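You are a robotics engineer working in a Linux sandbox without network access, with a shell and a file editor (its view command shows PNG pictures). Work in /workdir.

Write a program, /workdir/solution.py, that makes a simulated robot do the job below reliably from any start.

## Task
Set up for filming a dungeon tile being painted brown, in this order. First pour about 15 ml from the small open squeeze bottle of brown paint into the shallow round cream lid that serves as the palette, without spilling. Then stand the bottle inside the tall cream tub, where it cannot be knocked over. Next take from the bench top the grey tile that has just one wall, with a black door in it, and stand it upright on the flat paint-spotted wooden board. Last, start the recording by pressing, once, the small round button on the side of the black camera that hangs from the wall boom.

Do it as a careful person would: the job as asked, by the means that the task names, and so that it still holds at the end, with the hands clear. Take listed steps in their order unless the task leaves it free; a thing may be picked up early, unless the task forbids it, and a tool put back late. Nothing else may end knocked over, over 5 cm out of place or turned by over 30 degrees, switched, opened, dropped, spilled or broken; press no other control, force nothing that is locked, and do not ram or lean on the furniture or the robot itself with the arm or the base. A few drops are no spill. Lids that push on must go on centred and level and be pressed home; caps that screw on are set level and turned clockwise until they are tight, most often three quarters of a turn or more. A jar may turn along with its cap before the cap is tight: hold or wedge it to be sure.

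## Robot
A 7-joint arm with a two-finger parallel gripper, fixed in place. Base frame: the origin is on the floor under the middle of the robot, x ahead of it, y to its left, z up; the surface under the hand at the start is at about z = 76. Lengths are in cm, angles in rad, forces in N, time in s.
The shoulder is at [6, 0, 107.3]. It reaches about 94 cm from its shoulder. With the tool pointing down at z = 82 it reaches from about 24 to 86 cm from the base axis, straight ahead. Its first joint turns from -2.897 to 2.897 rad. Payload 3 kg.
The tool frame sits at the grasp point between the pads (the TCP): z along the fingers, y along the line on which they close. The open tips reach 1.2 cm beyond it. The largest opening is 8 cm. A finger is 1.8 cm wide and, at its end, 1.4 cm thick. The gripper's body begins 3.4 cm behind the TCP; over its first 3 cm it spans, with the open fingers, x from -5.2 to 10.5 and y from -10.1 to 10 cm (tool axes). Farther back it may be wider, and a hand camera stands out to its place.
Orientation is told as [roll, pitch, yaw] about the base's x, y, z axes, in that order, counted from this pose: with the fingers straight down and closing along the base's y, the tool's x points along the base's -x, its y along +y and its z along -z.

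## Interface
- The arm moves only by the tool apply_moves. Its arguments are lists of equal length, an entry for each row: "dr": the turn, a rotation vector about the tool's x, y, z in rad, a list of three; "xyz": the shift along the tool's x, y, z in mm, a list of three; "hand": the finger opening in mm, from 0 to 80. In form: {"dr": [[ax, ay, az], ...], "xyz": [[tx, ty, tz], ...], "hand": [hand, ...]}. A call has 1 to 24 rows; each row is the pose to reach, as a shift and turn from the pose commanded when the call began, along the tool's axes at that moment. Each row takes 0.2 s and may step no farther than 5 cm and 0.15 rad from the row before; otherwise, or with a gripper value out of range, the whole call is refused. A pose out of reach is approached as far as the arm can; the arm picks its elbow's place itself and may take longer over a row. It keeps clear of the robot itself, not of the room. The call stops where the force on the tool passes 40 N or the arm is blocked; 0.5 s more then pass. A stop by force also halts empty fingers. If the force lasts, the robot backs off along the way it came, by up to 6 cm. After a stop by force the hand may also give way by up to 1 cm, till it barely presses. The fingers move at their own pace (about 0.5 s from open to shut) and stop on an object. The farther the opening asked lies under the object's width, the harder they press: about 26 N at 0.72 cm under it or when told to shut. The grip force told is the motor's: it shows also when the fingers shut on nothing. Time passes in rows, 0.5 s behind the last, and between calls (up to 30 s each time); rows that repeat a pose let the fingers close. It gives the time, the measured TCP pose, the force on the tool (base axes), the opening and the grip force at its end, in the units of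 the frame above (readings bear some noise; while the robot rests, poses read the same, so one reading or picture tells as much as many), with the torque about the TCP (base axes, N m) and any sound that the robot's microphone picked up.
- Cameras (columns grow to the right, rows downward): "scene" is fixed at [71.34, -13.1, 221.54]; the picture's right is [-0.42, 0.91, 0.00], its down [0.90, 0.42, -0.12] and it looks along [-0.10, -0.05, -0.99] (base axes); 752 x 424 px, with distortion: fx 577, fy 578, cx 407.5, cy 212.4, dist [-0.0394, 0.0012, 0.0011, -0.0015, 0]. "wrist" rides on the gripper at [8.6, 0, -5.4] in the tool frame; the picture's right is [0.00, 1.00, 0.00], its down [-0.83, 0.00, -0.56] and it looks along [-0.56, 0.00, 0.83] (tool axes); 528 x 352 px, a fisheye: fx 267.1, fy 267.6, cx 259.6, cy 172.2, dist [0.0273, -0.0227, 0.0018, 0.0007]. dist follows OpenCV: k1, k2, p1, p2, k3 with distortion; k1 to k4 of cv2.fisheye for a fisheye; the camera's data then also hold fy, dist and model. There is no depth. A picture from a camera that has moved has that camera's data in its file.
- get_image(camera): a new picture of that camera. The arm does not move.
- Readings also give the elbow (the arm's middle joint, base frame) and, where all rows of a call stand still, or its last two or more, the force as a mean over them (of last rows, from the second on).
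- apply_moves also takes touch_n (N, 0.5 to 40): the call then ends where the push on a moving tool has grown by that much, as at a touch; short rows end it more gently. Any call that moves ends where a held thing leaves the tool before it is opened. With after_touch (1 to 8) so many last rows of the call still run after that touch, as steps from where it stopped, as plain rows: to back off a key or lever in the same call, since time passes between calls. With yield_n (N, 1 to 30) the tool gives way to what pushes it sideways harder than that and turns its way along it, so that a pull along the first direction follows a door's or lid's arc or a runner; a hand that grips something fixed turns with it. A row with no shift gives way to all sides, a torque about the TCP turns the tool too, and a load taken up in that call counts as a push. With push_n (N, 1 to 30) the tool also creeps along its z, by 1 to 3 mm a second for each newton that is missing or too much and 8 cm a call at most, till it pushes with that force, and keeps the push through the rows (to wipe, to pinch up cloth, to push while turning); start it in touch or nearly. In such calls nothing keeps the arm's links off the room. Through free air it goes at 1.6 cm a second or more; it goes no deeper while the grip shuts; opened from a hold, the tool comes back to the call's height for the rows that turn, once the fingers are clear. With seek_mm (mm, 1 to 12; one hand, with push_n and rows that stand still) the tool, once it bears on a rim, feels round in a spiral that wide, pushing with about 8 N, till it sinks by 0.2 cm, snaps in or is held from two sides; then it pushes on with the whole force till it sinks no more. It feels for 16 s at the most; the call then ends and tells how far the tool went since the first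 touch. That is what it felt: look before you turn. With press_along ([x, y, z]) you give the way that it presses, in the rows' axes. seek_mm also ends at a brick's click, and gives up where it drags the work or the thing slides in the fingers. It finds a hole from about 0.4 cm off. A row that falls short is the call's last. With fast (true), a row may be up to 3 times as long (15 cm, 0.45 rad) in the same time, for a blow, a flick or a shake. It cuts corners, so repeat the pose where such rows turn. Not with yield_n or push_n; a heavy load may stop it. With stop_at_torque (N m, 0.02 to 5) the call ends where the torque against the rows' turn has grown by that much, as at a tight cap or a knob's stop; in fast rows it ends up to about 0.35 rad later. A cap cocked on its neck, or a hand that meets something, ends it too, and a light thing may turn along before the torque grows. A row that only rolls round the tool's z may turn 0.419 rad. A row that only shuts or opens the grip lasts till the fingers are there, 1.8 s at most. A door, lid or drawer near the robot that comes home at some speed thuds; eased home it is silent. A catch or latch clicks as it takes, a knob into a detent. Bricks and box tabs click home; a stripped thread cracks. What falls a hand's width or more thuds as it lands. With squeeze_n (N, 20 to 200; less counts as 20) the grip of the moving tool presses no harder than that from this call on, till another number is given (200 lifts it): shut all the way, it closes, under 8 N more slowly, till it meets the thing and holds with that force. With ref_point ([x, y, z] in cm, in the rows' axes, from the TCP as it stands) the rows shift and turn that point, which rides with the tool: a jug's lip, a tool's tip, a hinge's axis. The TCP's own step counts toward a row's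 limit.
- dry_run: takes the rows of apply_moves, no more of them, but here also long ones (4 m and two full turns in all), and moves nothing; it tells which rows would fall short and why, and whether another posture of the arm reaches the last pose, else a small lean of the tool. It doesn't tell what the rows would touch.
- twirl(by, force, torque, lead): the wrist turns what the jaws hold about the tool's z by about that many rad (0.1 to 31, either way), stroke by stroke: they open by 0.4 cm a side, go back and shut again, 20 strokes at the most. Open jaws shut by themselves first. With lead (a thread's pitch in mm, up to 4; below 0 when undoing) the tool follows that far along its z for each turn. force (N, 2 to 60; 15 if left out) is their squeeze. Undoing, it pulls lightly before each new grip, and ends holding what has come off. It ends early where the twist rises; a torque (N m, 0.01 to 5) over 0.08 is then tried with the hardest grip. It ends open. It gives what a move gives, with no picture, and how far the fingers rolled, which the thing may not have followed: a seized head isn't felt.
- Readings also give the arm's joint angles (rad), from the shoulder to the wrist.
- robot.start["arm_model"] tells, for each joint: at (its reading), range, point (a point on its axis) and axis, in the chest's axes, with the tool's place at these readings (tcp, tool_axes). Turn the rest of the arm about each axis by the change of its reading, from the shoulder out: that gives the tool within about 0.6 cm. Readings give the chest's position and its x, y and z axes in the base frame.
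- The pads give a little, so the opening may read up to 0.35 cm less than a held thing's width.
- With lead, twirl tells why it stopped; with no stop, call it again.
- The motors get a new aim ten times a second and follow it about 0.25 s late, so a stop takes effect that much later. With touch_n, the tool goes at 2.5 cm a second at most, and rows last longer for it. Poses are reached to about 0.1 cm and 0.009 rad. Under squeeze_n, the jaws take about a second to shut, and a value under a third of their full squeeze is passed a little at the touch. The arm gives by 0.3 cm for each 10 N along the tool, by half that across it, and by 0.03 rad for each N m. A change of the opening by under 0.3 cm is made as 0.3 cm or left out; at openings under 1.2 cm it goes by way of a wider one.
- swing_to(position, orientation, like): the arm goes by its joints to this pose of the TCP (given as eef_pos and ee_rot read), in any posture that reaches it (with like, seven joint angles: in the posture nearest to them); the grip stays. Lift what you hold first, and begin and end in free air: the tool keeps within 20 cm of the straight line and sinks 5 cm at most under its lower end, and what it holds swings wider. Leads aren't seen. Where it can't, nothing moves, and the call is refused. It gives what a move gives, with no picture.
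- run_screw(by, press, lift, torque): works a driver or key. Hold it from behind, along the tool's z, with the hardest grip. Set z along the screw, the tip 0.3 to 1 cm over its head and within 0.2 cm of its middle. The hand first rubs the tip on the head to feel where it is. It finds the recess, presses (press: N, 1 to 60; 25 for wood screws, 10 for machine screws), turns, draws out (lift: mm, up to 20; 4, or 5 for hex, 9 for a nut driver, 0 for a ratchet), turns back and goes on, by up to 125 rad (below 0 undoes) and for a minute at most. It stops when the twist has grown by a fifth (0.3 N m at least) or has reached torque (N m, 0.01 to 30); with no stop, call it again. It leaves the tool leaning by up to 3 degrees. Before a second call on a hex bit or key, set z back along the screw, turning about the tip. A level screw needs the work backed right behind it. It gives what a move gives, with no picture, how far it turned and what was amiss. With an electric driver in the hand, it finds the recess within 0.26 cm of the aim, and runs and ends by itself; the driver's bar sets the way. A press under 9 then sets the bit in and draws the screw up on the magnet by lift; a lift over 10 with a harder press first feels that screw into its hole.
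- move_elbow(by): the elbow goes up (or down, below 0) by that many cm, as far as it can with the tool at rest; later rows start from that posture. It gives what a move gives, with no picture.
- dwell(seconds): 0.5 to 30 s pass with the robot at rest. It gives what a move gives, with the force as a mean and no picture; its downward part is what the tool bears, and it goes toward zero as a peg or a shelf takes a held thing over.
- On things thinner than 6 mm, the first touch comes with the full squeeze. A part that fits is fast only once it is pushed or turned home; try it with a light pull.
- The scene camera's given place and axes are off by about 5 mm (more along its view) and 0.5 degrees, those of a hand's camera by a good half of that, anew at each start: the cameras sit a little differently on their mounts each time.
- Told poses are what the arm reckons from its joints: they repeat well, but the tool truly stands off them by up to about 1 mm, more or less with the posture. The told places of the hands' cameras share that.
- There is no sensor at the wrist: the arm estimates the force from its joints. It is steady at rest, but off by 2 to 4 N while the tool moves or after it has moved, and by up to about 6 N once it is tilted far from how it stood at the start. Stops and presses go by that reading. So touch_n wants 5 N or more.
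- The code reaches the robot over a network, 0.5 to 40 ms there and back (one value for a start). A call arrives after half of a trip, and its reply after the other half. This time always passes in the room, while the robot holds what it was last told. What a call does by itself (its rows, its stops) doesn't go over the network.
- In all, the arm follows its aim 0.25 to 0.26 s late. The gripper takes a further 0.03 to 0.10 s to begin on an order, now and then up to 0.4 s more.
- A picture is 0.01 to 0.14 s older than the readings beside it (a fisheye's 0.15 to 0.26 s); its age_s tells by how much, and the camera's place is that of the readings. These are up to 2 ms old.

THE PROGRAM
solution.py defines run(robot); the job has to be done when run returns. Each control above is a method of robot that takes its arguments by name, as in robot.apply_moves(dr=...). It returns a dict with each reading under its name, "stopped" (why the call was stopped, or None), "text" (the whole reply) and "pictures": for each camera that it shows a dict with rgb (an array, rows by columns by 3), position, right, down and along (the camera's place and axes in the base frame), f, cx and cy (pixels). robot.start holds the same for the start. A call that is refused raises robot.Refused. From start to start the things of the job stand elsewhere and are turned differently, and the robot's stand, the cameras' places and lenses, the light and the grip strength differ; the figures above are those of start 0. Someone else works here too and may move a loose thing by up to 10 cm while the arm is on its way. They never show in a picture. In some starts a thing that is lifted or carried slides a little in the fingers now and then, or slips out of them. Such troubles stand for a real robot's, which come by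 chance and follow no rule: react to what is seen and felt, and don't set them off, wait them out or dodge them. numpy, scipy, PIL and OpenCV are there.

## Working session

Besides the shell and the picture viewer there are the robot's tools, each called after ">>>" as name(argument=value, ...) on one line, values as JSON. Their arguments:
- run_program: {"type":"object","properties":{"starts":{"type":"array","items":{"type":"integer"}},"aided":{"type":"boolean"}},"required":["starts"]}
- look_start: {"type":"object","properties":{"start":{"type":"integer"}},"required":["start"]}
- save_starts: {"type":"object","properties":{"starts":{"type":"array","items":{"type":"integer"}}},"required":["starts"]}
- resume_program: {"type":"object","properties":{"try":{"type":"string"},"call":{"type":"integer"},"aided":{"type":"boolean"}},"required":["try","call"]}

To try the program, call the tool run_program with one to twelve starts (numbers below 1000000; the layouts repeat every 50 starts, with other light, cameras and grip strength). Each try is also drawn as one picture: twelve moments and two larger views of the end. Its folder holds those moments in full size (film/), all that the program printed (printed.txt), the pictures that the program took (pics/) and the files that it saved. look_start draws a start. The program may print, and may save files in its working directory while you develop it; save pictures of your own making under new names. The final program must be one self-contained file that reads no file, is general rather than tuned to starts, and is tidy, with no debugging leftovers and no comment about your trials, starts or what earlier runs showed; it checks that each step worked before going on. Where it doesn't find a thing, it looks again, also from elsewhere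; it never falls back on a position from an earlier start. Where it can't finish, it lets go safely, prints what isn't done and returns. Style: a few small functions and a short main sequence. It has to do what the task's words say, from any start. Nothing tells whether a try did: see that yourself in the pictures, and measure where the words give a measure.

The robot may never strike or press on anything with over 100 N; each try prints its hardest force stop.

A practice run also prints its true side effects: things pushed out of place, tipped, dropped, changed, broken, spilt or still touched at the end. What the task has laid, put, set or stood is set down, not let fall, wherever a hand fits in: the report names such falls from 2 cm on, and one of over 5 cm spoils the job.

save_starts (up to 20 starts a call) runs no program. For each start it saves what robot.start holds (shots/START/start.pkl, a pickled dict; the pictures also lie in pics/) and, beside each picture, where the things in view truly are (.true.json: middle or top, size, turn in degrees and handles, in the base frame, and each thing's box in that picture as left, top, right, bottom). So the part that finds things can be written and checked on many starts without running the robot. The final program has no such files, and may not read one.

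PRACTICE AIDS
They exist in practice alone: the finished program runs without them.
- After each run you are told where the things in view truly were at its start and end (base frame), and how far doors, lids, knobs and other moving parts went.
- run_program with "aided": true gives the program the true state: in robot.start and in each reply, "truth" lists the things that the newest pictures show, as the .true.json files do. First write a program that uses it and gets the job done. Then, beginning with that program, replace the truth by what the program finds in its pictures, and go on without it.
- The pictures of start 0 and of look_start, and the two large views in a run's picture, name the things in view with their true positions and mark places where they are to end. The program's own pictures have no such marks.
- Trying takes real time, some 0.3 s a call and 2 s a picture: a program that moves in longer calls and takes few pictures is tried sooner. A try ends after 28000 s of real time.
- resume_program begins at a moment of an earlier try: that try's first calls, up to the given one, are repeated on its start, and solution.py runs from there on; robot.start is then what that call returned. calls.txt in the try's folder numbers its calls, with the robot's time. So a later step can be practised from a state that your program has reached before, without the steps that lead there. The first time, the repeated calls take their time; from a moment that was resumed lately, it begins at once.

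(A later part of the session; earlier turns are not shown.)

View /workdir/v/a.png

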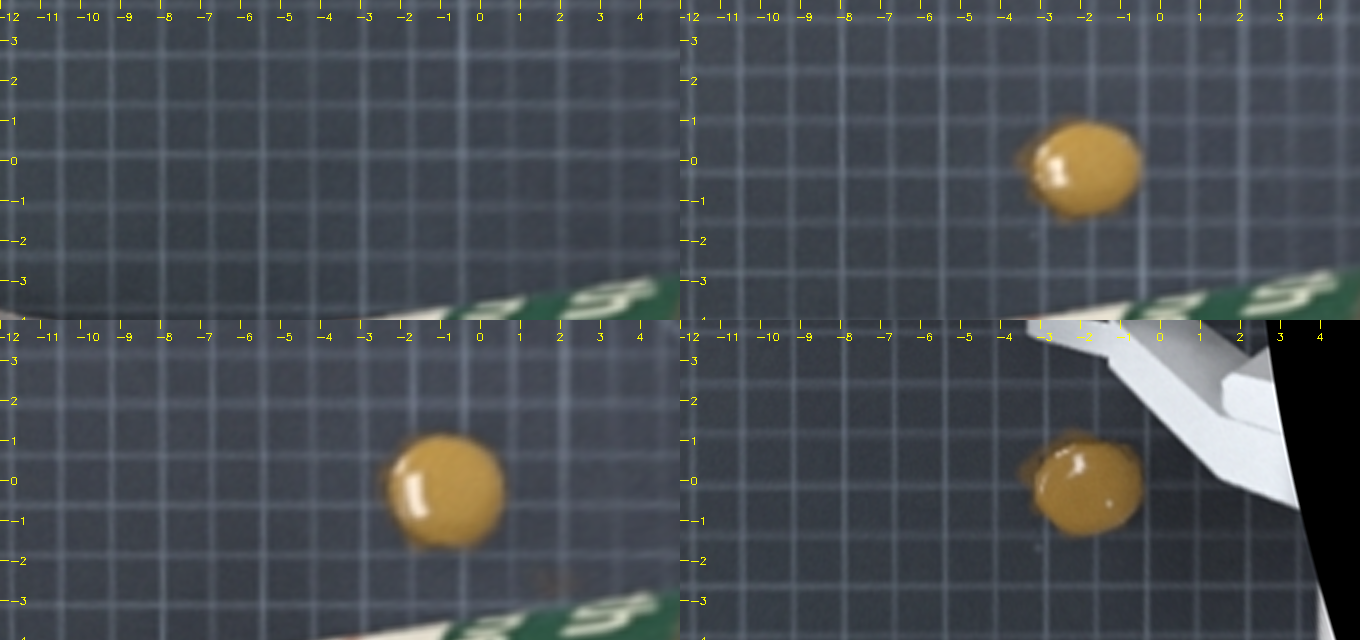

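```bash
cd /workdir && ls && wc -l src/*.py && cat src/a_geom.py src/b_sight.py
```

```text
__pycache__
base.py
dev_log.py
dev_restore.py
dev_world.py
ex1.py
ex10.py
ex2.py
ex3.py
ex4.py
ex5.py
ex6.py
ex7.py
ex8.py
ex9.py
kin.py
lib.py
lst.py
m1.py
m2.py
m3.py
m4.py
m5.py
m6.py
m7.py
mk.sh
mont.py
o1.txt
o2.txt
par.sh
pics
runs
rv.py
shots
solution.py
src
start0
t1.py
t10.py
t11.py
t12.py
t2.py
t3.py
t4.py
t5.py
t6.py
t7.py
t8.py
t9.py
truth.py
v
vis.py
   83 src/a_geom.py
  230 src/b_sight.py
  268 src/c_arm.py
  163 src/d_scene.py
  222 src/e_job.py
  966 total
"""Pour paint into the palette lid, stand the bottle in the tub, put the doorway
tile on the board and press the record button of the hanging camera.

Lengths are in cm, angles in rad; poses are 4 x 4 matrices in the base frame."""
from itertools import product

import cv2
import numpy as np
from scipy.ndimage import binary_erosion
from scipy.sparse.csgraph import dijkstra
from scipy.spatial import cKDTree
from scipy.spatial.transform import Rotation

BENCH = 76.0
DEG = np.pi / 180
DOWN = np.diag([-1.0, 1.0, -1.0, 1.0])
HEADINGS = np.arange(0, 360, 15) * DEG
RANDOM = np.random.default_rng(0)


class Trouble(Exception):
    """A step can't be done."""


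class Slip(Trouble):
    """What was held has left the fingers."""


# ---------------------------------------------------------------- geometry

def shift(x=0.0, y=0.0, z=0.0):
    pose = np.eye(4)
    pose[:3, 3] = x, y, z
    return pose


def turn(axis, angle):
    pose = np.eye(4)
    i, j = {"x": (1, 2), "y": (2, 0), "z": (0, 1)}[axis]
    pose[i, i] = pose[j, j] = np.cos(angle)
    pose[j, i], pose[i, j] = np.sin(angle), -np.sin(angle)
    return pose


def standing(place, z=BENCH):
    """The pose of a thing that stands at place = (x, y, yaw)."""
    return shift(place[0], place[1], z) @ turn("z", place[2])


def leaning(heading, lean):
    """The tool, turned from straight down until its fingers lean toward heading."""
    return turn("z", heading) @ turn("y", -lean) @ DOWN


def apply(pose, points):
    return np.asarray(points, float) @ pose[:3, :3].T + pose[:3, 3]


def between(a, b, count):
    """Poses on the straight way from a (left out) to b."""
    part = np.linspace(0, 1, count + 1)[1:, None]
    spin = Rotation.from_matrix(a[:3, :3].T @ b[:3, :3]).as_rotvec()
    poses = np.tile(np.eye(4), (count, 1, 1))
    poses[:, :3, :3] = a[:3, :3] @ Rotation.from_rotvec(part * spin).as_matrix()
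    poses[:, :3, 3] = a[:3, 3] + part * (b[:3, 3] - a[:3, 3])
    return poses


def apart(a, b):
    """Distance and angle between two poses."""
    cos = (np.trace(a[:3, :3].T @ b[:3, :3]) - 1) / 2
    return np.linalg.norm(a[:3, 3] - b[:3, 3]), np.arccos(np.clip(cos, -1, 1))


def rings(*profile, count=24):
    """Points on circles about the z axis, one circle for each (radius, height)."""
    a = np.linspace(0, 2 * np.pi, count, endpoint=False)
    return np.concatenate([np.c_[r * np.cos(a), r * np.sin(a), 0 * a + z] for r, z in profile])


def box(xs, ys, zs):
    return np.array(list(product(xs, ys, zs)), float)


# ---------------------------------------------------------------- the things

def ball(centre, radius):
    return rings(*[(radius * np.sin(a), radius * np.cos(a)) for a in (0.4, 1, 1.57, 2.14, 2.74)],
                 count=10) + centre


def rod(a, b, radius, pieces):
    ends = np.linspace(a, b, pieces + 1)
    return [np.r_[ball(p, radius), ball(q, radius)] for p, q in zip(ends, ends[1:])]


# Lightness, warmth and greenness against the cutting mat (log units): middle and spread.
COLOURS = {
    "mat": ((0.05, 0, 0), (0.35, 0.04, 0.04)),
    "floor": ((0.1, 0.37, 0.18), (0.3, 0.04, 0.035)),
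    "black": ((-0.85, 0.13, 0), (0.3, 0.08, 0.07)),
    "grey": ((0.45, 0.13, 0), (0.3, 0.035, 0.035)),
    "ivory": ((0.5, 0.27, 0.09), (0.4, 0.05, 0.04)),
    "cream": ((0.4, 0.39, 0.18), (0.45, 0.06, 0.045)),
    "tan": ((0.7, 0.46, 0.05), (0.25, 0.09, 0.04)),
    "brown": ((0.1, 0.5, 0.12), (0.3, 0.11, 0.05)),
    "paint": ((0, 0.62, 0.16), (0.2, 0.1, 0.05)),
    "green": ((0, 0.15, 0.5), (0.35, 0.25, 0.17)),
}
BOTTLE_HEIGHT, BOTTLE_RADIUS, MOUTH_RADIUS = 10.1, 1.6, 0.55
LID_HEIGHT, LID_RADIUS, LID_BORE, LID_FLOOR = 1.8, 2.92, 2.55, 0.2
TUB_HEIGHT, TUB_FLOOR, BOARD_HEIGHT = 8.0, 0.4, 0.6
TILE_HEIGHT, WALL_MIDDLE = 5.9, 1.85
WIDTHS = {"bottle": 3.15, "tile": 1.4}  # between the pads
BUTTON = np.array([-2.9, 2.3, 27.5])  # on the camera's side; it is pressed along the camera's x

# Each thing is a list of convex parts (colours, points); later parts hide earlier ones.
FLOOR_PARTS = [("grey black brown", box((-2.55, 2.55), (-2.55, 2.55), (0, 0.85))),
               ("grey", box((-2.3, 2.3), (-2.3, 2.3), [0.85]))]
WALL_PARTS = [("grey black", box((1.15, 2.55), (-2.55, 2.55), (0.8, 5.8))),
              ("grey", box((1.3, 2.4), (-2.4, 2.4), [5.8]))]
CAMERA_BODY = apply(shift(z=26.5) @ turn("x", 15 * DEG), box((-2.4, 1.8), (-3.9, 4.6), (-1.5, 1.5)))
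BOOM = [(-0.6, 2.8, 30), (3.6, 5.3, 69), (13.3, 33, 74.5)]
SHAPES = {
    "bottle": [("brown green ivory", rings((1.6, 0.1), (1.6, 4.7))),
               ("paint", rings((1.6, 4.8), (1.6, 7))),
               ("brown", rings((1.6, 7), (1.6, 8), (0.65, 9))),
               ("brown ivory", rings((0.62, 9), (0.62, 10.1)))],
    "lid": [("ivory", rings((2.92, 0), (2.92, 1.8))), ("ivory brown", rings((2.5, 1.8)))],
    "tub": [("cream", rings((3.1, 0), (3.65, 8)))],
    "cup": [("black", rings((2.6, 0), (3.1, 5)))],
    "board": [("tan", box(np.linspace(-7, 7, 5), np.linspace(-5.5, 5.5, 5), (0, 0.6)))],
    "tile": FLOOR_PARTS + WALL_PARTS,
    "floor tile": FLOOR_PARTS,
    "corner tile": FLOOR_PARTS + [(c, apply(turn("z", a), p)) for c, p in WALL_PARTS for a in (0, np.pi / 2)],
    "camera": [("black grey", CAMERA_BODY)] + [("black", part) for part in
               [ball((-3.6, 4.7, 27.5), 1.2), ball((0.2, -0.2, 24.2), 1.2)]
               + rod(*BOOM[:2], 0.9, 3) + rod(*BOOM[1:], 0.9, 2)],
}
# For a first search: the colour, (radius, height) of rings inside the thing and of a ring beside it.
PROBES = {
    "bottle": ("brown", [(0.5, 5), (0.5, 6.5), (0.5, 8)], (3.5, 6.5)),
    "lid": ("ivory", [(2.5, 1.8), (1.8, 1)], (4.3, 1)),
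    "tub": ("cream", [(3.2, 8), (2.5, 4), (2.5, 1)], (6, 4)),
    "cup": ("black", [(0.5, 3), (2, 3)], (5.5, 3)),
    "board": ("tan", [(2.5, 0.6), (4.8, 0.6)], (10, 0.6)),
    "tile": ("grey", [(0.8, 0.9), (2, 0.9), (1.8, 3)], (5, 0.9)),
    "camera": ("black", [(1, 27), (2, 27)], (7.5, 27)),
}
ROUND = ("bottle", "lid", "tub", "cup")


# ---------------------------------------------------------------- seeing

class View:
    """A picture, its colours measured against the mat, and the pixels that the robot hides."""

    def __init__(self, picture, robot_parts=(), misplaced=0.0):
        self.camera, self.eye = picture, np.array(picture["position"]) + misplaced
        self.axes = np.array([picture["right"], picture["down"], picture["along"]])
        self.rgb = picture["rgb"].astype(np.float32)
        red, green, blue = cv2.split(np.log(cv2.GaussianBlur(self.rgb, (0, 0), 0.8) + 8))
        self.tint = np.dstack([(red + green + blue) / 3, red - blue, 2 * green - red - blue])
        self.open = np.ones(red.shape, np.float32)
        self.hide(robot_parts)
        self.open[cv2.dilate(self.rgb.max(2), np.ones((9, 9))) < 8] = 0
        tints = cv2.blur(self.tint, (5, 5))[self.open > 0][::7]
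        mat = np.median(tints[tints[:, 1] <= np.percentile(tints[:, 1], 15)], 0)
        for _ in range(3):
            mat = np.median(tints[(abs(tints - mat) < (0.5, 0.1, 0.1)).all(1)], 0)
        self.light = self.tint[..., 0].copy()
        self.tint -= mat
        self.tint[..., 0] = np.maximum(self.tint[..., 0], -1)

    def hide(self, parts):
        self.maps = {}
        for part in parts:
            if ((part - self.eye) @ self.axes[2]).min() > 0:
                cv2.fillConvexPoly(self.open, self.outline(part), 0, shift=4)

    def project(self, points):
        x, y, z = np.moveaxis((np.asarray(points) - self.eye) @ self.axes.T, -1, 0)
        k = self.camera["dist"]
        if self.camera["model"] == "fisheye":
            side = np.hypot(x, y) + 1e-9
            angle = np.minimum(np.arctan2(side, z), 1.5)
            scale = angle * np.polyval([*k[::-1], 1], angle ** 2) / side
            u, v = x * scale, y * scale
        else:
            x, y = np.clip([x, y] / np.maximum(z, 1), -2, 2)
            rr = x * x + y * y
            scale = np.polyval([k[4], k[1], k[0], 1], rr)
            u = x * scale + 2 * k[2] * x * y + k[3] * (rr + 2 * x * x)
            v = y * scale + 2 * k[3] * x * y + k[2] * (rr + 2 * y * y)
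        return np.stack([self.camera["f"] * u + self.camera["cx"],
                         self.camera["fy"] * v + self.camera["cy"]], -1).astype(np.float32)

    def outline(self, points):
        """The convex outline of points, in sixteenths of a pixel."""
        return (cv2.convexHull(self.project(points))[:, 0] * 16).round().astype(np.int32)

    def sample(self, image, points):
        """What an image of this view holds at a two-dimensional array of points (0 outside)."""
        return cv2.remap(image, self.project(points), None, cv2.INTER_LINEAR)

    def fitness(self, colour):
        middle, spread = np.float32(COLOURS[colour])
        return np.exp(-0.5 * (((self.tint - middle) / spread) ** 2).sum(2))

    def shows(self, colours):
        """For each pixel +1 where it has one of these colours, -1 where not, 0 where hidden."""
        if colours not in self.maps:
            own = sum(self.fitness(colour) for colour in colours.split())
            other = 0.02 + (0 if "mat" in colours else self.fitness("mat"))
            self.maps[colours] = (own - other) / (own + other) * self.open
        return self.maps[colours]

    def match(self, shape, pose, rim=0):
        """How well a shape at a pose explains the picture: (evidence, area) in square cm.

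        With rim, a band that wide round the shape must not have its colour."""
        parts = [apply(pose, points) for _, points in shape]
        outlines = [self.outline(part) for part in parts]
        pixels = [np.linalg.norm(part.mean(0) - self.eye) / self.camera["f"] for part in parts]
        band, corners = int(rim / pixels[0] + 2) if rim else 0, np.concatenate(outlines) // 16
        low = np.maximum(corners.min(0) - band - 2, 0)
        high = np.minimum(corners.max(0) + band + 3, self.open.shape[::-1])
        if (high <= low).any():
            return np.zeros(2)
        window = np.s_[low[1]:high[1], low[0]:high[0]]
        votes, cover = np.zeros((2, *self.open[window].shape), np.float32)
        for (colours, _), outline, pixel in zip(shape, outlines, pixels):
            part = cv2.fillConvexPoly(np.zeros(votes.shape, np.uint8), outline - 16 * low, 255,
                                      cv2.LINE_AA, 4) * np.float32(1 / 255)
            votes += part * (self.shows(colours)[window] * np.float32(pixel ** 2) - votes)
            cover += part * (np.float32(pixel ** 2) - cover)
        if band:
            beside = cv2.dilate(cover, np.ones((2 * band + 1,) * 2)) * (cv2.dilate(cover, np.ones((3, 3))) == 0)
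            votes -= beside * np.maximum(self.shows(shape[0][0].split()[0])[window], 0)
        return np.array([votes.sum(), (cover * self.open[window]).sum()])


def climb(score, start, steps, halvings):
    """Pattern search for the highest score near start."""
    best, top, steps = np.array(start, float), score(start), np.array(steps, float)
    for _ in range(halvings):
        for _ in range(12):
            before = top
            for step in np.diag(steps)[steps > 0]:
                for trial in (best + step, best - step):
                    value = score(trial)
                    if value > top:
                        best, top = trial, value
                        break
            if top == before:
                break
        steps /= 2
    return best, top


def fit(name, views, place, any_yaw=True, halvings=4, height=BENCH):
    """The place near this one where the thing fits best, and the evidence for it."""
    def score(trial):
        return sum(view.match(SHAPES[name], standing(trial, height))[0] for view in views)

    steps = np.array([0.8, 0.8, 0 if name in ROUND else 0.2])
    starts = [place]
    if any_yaw and name not in ROUND:
        starts = sorted(([*place[:2], yaw] for yaw in np.arange(0, 360, 15) * DEG), key=score)[-4:]
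    place = max((climb(score, start, steps, 1) for start in starts), key=lambda found: found[1])[0]
    return climb(score, place, steps / 2, halvings)


def grid(middle, reach, cell):
    line = np.arange(-reach, reach + cell / 2, cell)
    return np.stack(np.meshgrid(middle[0] + line, middle[1] + line, [BENCH], indexing="ij"), -1)[:, :, 0]


def candidates(name, views, middle, reach, count):
    """The places on the mat round middle that look most like the thing by colour and size."""
    def around(layer, radius):
        size = int(round(radius / 0.5))
        ring = cv2.circle(np.zeros((2 * size + 1,) * 2, np.float32), (size, size), size, 1)
        return cv2.filter2D(np.float32(layer), -1, ring / ring.sum())

    colour, inside, beside = PROBES[name]
    cells = grid(middle, reach + 12, 0.5)
    score = 0
    for (radius, height), weight in [(probe, 1 / len(inside)) for probe in inside] + [(beside, -1)]:
        layer = sum(view.sample(view.shows(colour), cells + (0, 0, height)) for view in views)
        seen = sum(view.sample(view.open, cells + (0, 0, height)) for view in views)
        score += weight * around(layer / (seen + 0.3), radius)
    mat = np.max([view.sample(view.shows("mat"), cells) for view in views], 0) > 0
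    score[around(mat, beside[0]) < 0.35] = -9
    score[np.linalg.norm(cells[..., :2] - middle[:2], axis=2) > reach] = -9
    score[abs(np.linalg.norm(cells[..., :2], axis=2) - 68) > 36] = -9
    peaks = (score == cv2.dilate(score, np.ones((11, 11)))) & (score > 0.25)
    return cells[peaks][np.argsort(-score[peaks])[:count]] * (1, 1, 0)


def find(name, views, middle, reach, count=5):
    """Fits the thing at its likeliest places; gives (quality up to 1, place)s, the best first."""
    found = []
    for spot in candidates(name, views, middle, reach, count):
        place, evidence = fit(name, views, spot, halvings=2)
        votes, area = sum(view.match(SHAPES[name], standing(place), 0.8) for view in views)
        if name == "tile":
            rival = max(fit(other, views, spot, halvings=2)[1] for other in ("floor tile", "corner tile"))
            votes = min(votes, 4 * (evidence - rival) + 0.3 * area)
        found.append((votes, area, place))
    most = max([area for _, area, _ in found], default=0)
    return sorted([(votes / (0.7 * area + 0.3 * most + 3), place) for votes, area, place in found],
                  key=lambda entry: -entry[0])
```

```bash
cd /workdir && cat src/c_arm.py
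```

```text
# ---------------------------------------------------------------- the arm

# Balls (x, y, z, radius) round the links, from the shoulder with all joints at zero ...
LINK_BALLS = {
    2: [(0, 0, 14, 7), (2, 0, 23, 7), (8.2, 4, 31.6, 7.5), (8.2, -4, 31.6, 7.5)],
    3: [(1, 0, 41, 7)],
    4: [(0, 0, 47, 6), (0, 4, 52, 5.5), (0, 7.5, 57, 4), (0, 8.5, 63, 4), (0, 5.5, 70, 6)],
    5: [(0, 0, 70, 5.5), (-8.8, 0, 66.5, 5.5), (-8.8, 0, 72, 5)],
}
# ... and round the hand and its camera, in the tool frame.
HAND_BALLS = [(0, y, z, 2.9) for y in (-8, -4, 0, 4, 8) for z in (-5.7, -9)] + [
    (-3.2, 0, -7, 3), (-4, 0, -5, 1.6), (9.4, 0, -6.8, 2.5), (5.5, 0, -8.5, 1.6), (0, 0, -14, 5),
    (0, -6.5, -13.5, 3.2)]
LOAD_BALLS = {"bottle": [(0, 0, z, 1.9) for z in (1.2, 3.2, 5.2, 7.2)] + [(0, 0, 9.5, 0.9)],
              "tile": [(x, y, 1.2, 1.9) for x in (-1.3, 1.3) for y in (-1.3, 1.3)]
              + [(WALL_MIDDLE, y, 4.5, 1.6) for y in (-1.4, 1.4)]}
# What the hand camera sees of a shut finger on the +y side, and of the hand's body.
FINGER = [box((-1, 1), (-0.1, 1.55), (-0.6, 1.2)),
          np.r_[box((-1, 1), (0.7, 1.8), [-0.4]), box((-1, 1), (1.1, 2.8), (-2, -3.5))]]
PALM = [box((-2, 1), (y, y + 3), (-3.05, -6)) for y in range(-12, 12, 3)]
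POST, POST_RADIUS = np.array([-15.3, 17.1]), 3.0  # the upright on the robot's own stand
REST = np.array([0, -0.3, 0, 2.0, 0, 1.4, -0.7])
FOLDED = np.array([0, -0.7, 0, 2.3, 0, 1.54, 0])


class Arm:
    """Kinematics, clearance and movements of the robot."""

    def __init__(self, robot):
        self.robot, self.now = robot, robot.start
        model = robot.start["arm_model"]
        chest = shift(*robot.start["chest position"])
        self.low, self.high = np.array(model["range"]).T
        self.axes, self.points = np.array(model["axis"]), apply(chest, model["point"])
        self.axes /= np.linalg.norm(self.axes, axis=1, keepdims=True)
        self.zero = np.array(model["at"])
        self.tool = chest @ shift(*model["tcp"])
        self.tool[:3, :3] = Rotation.from_matrix(np.transpose(model["tool_axes"])).as_matrix()
        straight = np.linalg.inv(self.links(np.zeros((1, 7)))[:, 0]) @ shift(*self.points[1])
        self.balls = [(j, apply(straight[j], np.array(b)[:, :3]), np.array(b)[:, 3])
                      for j, b in LINK_BALLS.items()]
        wrist = robot.start["pictures"]["wrist"]
        self.misplaced = self.mount_error(View(wrist))
        self.eye = apply(np.linalg.inv(self.pose), wrist["position"]) + self.misplaced
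        self.sight = self.pose[:3, :3].T @ wrist["along"]
        self.opening = 8.0
        self.held, self.grip = None, None  # what is in the hand, and the tool's pose in its frame
        self.obstacles = cKDTree([[0, 0, 0]])

    @property
    def joints(self):
        return np.array(self.now["joint angles"])

    @property
    def pose(self):
        pose = shift(*self.now["eef_pos"])
        pose[:3, :3] = Rotation.from_euler("xyz", self.now["ee_rot"]).as_matrix()
        return pose @ DOWN

    def links(self, joints):
        """For each joint and posture, how the link behind it has moved since the start."""
        moved = np.tile(np.eye(4), (7, len(joints), 1, 1))
        for j, (axis, point) in enumerate(zip(self.axes, self.points)):
            cross = np.cross(np.eye(3), axis)
            angle = (joints[:, j] - self.zero[j])[:, None, None]
            spin = np.eye(3) + np.sin(angle) * cross + (1 - np.cos(angle)) * (cross @ cross)
            moved[j, :, :3, :3], moved[j, :, :3, 3] = spin, point - spin @ point
            if j:
                moved[j] = moved[j - 1] @ moved[j]
        return moved

    def forward(self, joints):
        return self.links(np.atleast_2d(joints))[6] @ self.tool

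    def solve(self, poses, joints, rounds):
        """Least-change inverse kinematics; gives the postures and which of them are there."""
        for _ in range(rounds):
            links = self.links(joints)
            tool = links[6] @ self.tool
            axes = np.einsum("jnab,jb->nja", links[:, :, :3, :3], self.axes)
            points = np.einsum("jnab,jb->nja", links[:, :, :3], np.c_[self.points, np.ones(7)])
            rates = np.concatenate([np.cross(axes, tool[:, None, :3, 3] - points) / 30, axes], 2)
            spin = Rotation.from_matrix(poses[:, :3, :3] @ tool[:, :3, :3].swapaxes(1, 2))
            error = np.c_[(poses - tool)[:, :3, 3] / 30, spin.as_rotvec()]
            damped = rates.swapaxes(1, 2) @ rates + 5e-4 * np.eye(6)
            step = (rates @ np.linalg.solve(damped, error[..., None]))[..., 0]
            step /= np.maximum(1, abs(step).max(1, keepdims=True) / 0.4)
            joints = np.clip(joints + step, self.low + 0.05, self.high - 0.05)
        return joints, np.linalg.norm(error, axis=1) < 4e-3

    def body(self, joints):
        """The balls round arm, hand and load: their centres for each posture, and their radii."""
        links = self.links(joints)
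        hand = np.array(HAND_BALLS + [(0, side * (self.now["finger_gap"] / 2 + y), z, r) for side in (-1, 1)
                                      for y, z, r in ((0.7, 0.2, 1.1), (1.8, -2.2, 1.3))])
        if self.held:
            load = np.array(LOAD_BALLS[self.held])
            hand = np.r_[hand, np.c_[apply(np.linalg.inv(self.grip), load[:, :3]), load[:, 3]]]
        balls = self.balls + [(6, apply(self.tool, hand[:, :3]), hand[:, 3])]
        centres = [c @ links[j, :, :3, :3].swapaxes(1, 2) + links[j, :, None, :3, 3] for j, c, _ in balls]
        return np.concatenate(centres, 1), np.concatenate([r for _, _, r in balls])

    def clearance(self, joints):
        """The least room between the balls and the obstacles, the bench or the robot's trunk."""
        centres, radii = self.body(joints)
        room = np.minimum(self.obstacles.query(centres, distance_upper_bound=12)[0], 12)
        room = np.minimum(room, centres[..., 2] - BENCH + 1)
        room = np.minimum(room, np.linalg.norm(centres[..., :2] - POST, axis=2) - POST_RADIUS + 1)
        trunk = centres[:, 10:] - self.points[1]
        trunk[..., 2] = np.maximum(trunk[..., 2] - 10, 0)
        room[:, 10:] = np.minimum(room[:, 10:], np.linalg.norm(trunk, axis=2) - 12)
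        return (room - radii).min(1)

    def rate(self, ways, joints, enough):
        """Follows ways of poses from these postures; gives their least room and their strain."""
        room, strain = np.full(len(ways), float(enough)), np.zeros(len(ways))
        joints, alive = joints.copy(), np.arange(len(ways))
        for step in range(ways.shape[1]):
            new, there = self.solve(ways[alive, step], joints[alive], 5)
            there &= abs(new - joints[alive]).max(1) < 0.7
            joints[alive] = new
            slack = np.minimum(new - self.low, self.high - new).min(1)
            slack = np.minimum(slack, new[:, 3] - 0.45)
            strain[alive] = np.maximum(strain[alive], np.maximum(0, 0.3 - slack) * 10)
            room[alive] = np.where(there & (slack > 0.08), np.minimum(room[alive], self.clearance(new)), -99)
            alive = alive[room[alive] > -1]
            if not len(alive):
                break
        return room, strain

    def plan(self, ways, costs=0.0, need=0.5, enough=3.0, tries=4):
        """Ranks ways (lists of poses) by room, ease and cost; gives (number, first posture)s."""
        ways = np.array(ways)
        number = np.tile(np.arange(len(ways)), tries)
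        seeds = np.tile(REST, (len(number), 1))
        seeds[:, 0] = np.arctan2(ways[number, 0, 1, 3], ways[number, 0, 0, 3])
        seeds += RANDOM.normal(size=seeds.shape) * [0.3, 0.3, 0.4, 0.3, 0.8, 0.5, 1.3]
        seeds[:len(ways)] = self.joints
        joints, there = self.solve(ways[number, 0], seeds, 25)
        number, joints = number[there], joints[there]
        if not len(number):
            return []
        room, strain = self.rate(ways[number], joints, enough)
        cost = ((costs + np.zeros(len(ways)))[number] - room + strain + 0.3 * abs(joints[:, 2])
                + 0.25 * np.linalg.norm(joints - self.joints, axis=1))
        self.last_plan = number, room, strain, cost
        return [(number[k], joints[k]) for k in np.argsort(cost) if room[k] >= need]

    def spare(self, joints):
        """Clearance, but none where a held thing would lean too far."""
        room = self.clearance(joints)
        if self.held:
            room[self.forward(joints)[:, 2, :3] @ self.grip[2, :3] < np.cos(45 * DEG)] = -99
        return room

    def route(self, goal, margin=3.0):
        """Postures that lead clear of everything to goal (a lazy road map), or None."""
        ends = np.array([self.joints, goal])
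        spread = np.array([0.5, 0.4, 0.4, 0.4, 0.6, 0.5, 0.8]) * RANDOM.uniform(0.15, 1, (2500, 1))
        nodes = ends[0] + RANDOM.uniform(-0.1, 1.1, (2500, 1)).clip(0, 1) * (goal - ends[0])
        nodes = np.clip(nodes + RANDOM.normal(size=nodes.shape) * spread, self.low + 0.1, self.high - 0.1)
        nodes = np.r_[ends, nodes[self.spare(nodes) > margin + 1][:250]]
        length = np.linalg.norm((nodes[:, None] - nodes) * [2, 2, 1.5, 1.5, 1, 1, 0.7], axis=2)
        cost, checked = length + 0.15 * length ** 2 + 0.3, set()
        cost[0, 1] = cost[1, 0] = length[0, 1] + 0.01
        tight = np.minimum(self.clearance(ends) - 0.3, margin)
        for _ in range(400):
            before, path = dijkstra(cost, indices=1, return_predecessors=True)[1], [0]
            while path[-1] > 1 or len(path) == 1:
                path.append(before[path[-1]])
            if path[-1] < 0:
                return None
            for a, b in set(zip(path, path[1:])) - checked:
                part = np.linspace(0, 1, int(length[a, b] / 0.06) + 3)
                need = np.interp(part, [0, 1], [tight[k] if k < 2 else margin for k in (a, b)])
                need = np.minimum(margin, need + np.minimum(part, 1 - part) * length[a, b] * 2)
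                if (self.spare(nodes[a] + part[:, None] * (nodes[b] - nodes[a])) < need).any():
                    cost[a, b] = cost[b, a] = np.inf
                else:
                    checked.add((a, b))
            if checked >= set(zip(path, path[1:])):
                return nodes[path]
        return None

    def swing(self, joints):
        pose = self.forward(joints)[0]
        angles = Rotation.from_matrix((pose @ DOWN)[:3, :3]).as_euler("xyz")
        self.now = self.robot.swing_to(position=pose[:3, 3].tolist(), orientation=angles.tolist(),
                                       like=joints.tolist())
        self.check_hold()
        if self.now["stopped"]:
            raise Trouble("the arm was stopped on its way: " + self.now["stopped"])

    def check_hold(self):
        if self.held and abs(self.now["finger_gap"] - WIDTHS[self.held]) > 0.6:
            raise Slip(f"the {self.held} slipped")

    def travel(self, goal):
        """Takes the arm clear of everything to a posture; tells whether it got there."""
        path = self.route(goal)
        if path is None:
            return False
        try:
            for a, b in zip(path, path[1:]):
                for posture in np.linspace(a, b, int(abs(b - a).max() / 0.7) + 2)[1:]:
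                    self.swing(posture)
        except self.robot.Refused:
            return False
        return True

    def move(self, *goals, step=2.5, swivel=0.1, rest=1, **options):
        """Moves the tool straight through these poses; tells why it was stopped, if so."""
        rows = [self.pose]
        for goal in goals:
            distance, angle = apart(rows[-1], goal)
            rows += list(between(rows[-1], goal, int(max(distance / step, angle / swivel)) + 1))
        rows = rows[1:] + rows[-1:] * rest
        for k in range(0, len(rows), 24):
            steps = np.linalg.inv(self.pose) @ rows[k:k + 24]
            self.now = self.robot.apply_moves(
                dr=Rotation.from_matrix(steps[:, :3, :3]).as_rotvec().tolist(),
                xyz=(steps[:, :3, 3] * 10).tolist(), hand=[self.opening * 10] * len(steps), **options)
            self.check_hold()
            if self.now["stopped"]:
                break
        return self.now["stopped"]

    def open(self, opening):
        self.held, self.opening = None, opening
        self.move(self.pose, rest=3, squeeze_n=20)

    def gaze(self, target, heading, dip, distance, aside=0.0):
        """The tool pose at which the hand camera looks down at target, turned aside by so much."""
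        lean = np.pi / 2 - dip - np.arccos(self.sight[2])
        eye = shift(*target) @ turn("z", heading) @ turn("y", dip) @ shift(-distance)
        return shift(*eye[:3, 3]) @ leaning(heading + aside, lean) @ shift(*-self.eye)

    def mount_error(self, view):
        """How far the hand camera is from its told place, judged by the pads' edges in its picture."""
        y = self.now["finger_gap"] / 2 + 0.9
        edges = [(np.linspace((0.9, y, -0.25), (0.9, y, 0.95), 8), (0, 0.1, 0)),
                 (np.linspace((0.7, y, -0.45), (-0.6, y, -0.45), 8), (0, 0, -0.15)),
                 (np.linspace((0.9, y + 0.1, 1.15), (0.9, y + 0.4, 1.15), 3), (0, 0, -0.12))]
        sides = [np.concatenate([(line + sign * np.array(to_white)) * (1, mirror, 1)
                                 for line, to_white in edges for mirror in (-1, 1)]) for sign in (1, -1)]

        def contrast(errors):
            white, black = [view.sample(view.light, apply(self.pose, side - np.reshape(errors, (-1, 1, 3))))
                            for side in sides]
            return np.tanh(white - black).mean(1)

        errors = box(*[np.linspace(-1.2, 1.2, 25)] * 3)
        return climb(lambda error: contrast(error)[0], errors[np.argmax(contrast(errors))], [0.05] * 3, 4)[0]

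    def view(self, picture):
        centres, radii = self.body(self.joints[None])
        parts = [ball(centre, radius * 1.1 + 0.3) for centre, radius in zip(centres[0], radii)]
        if picture["model"] != "fisheye":
            return View(picture, parts)
        half = self.now["finger_gap"] / 2
        hand = PALM + [(part + (0, half, 0)) * (1, side, 1) for part in FINGER for side in (-1, 1)]
        return View(picture, parts[:4] + [apply(self.pose, part) for part in hand],
                    self.pose[:3, :3] @ self.misplaced)

    def look(self, camera="wrist"):
        return self.view(self.robot.get_image(camera=camera)["pictures"][camera])
```

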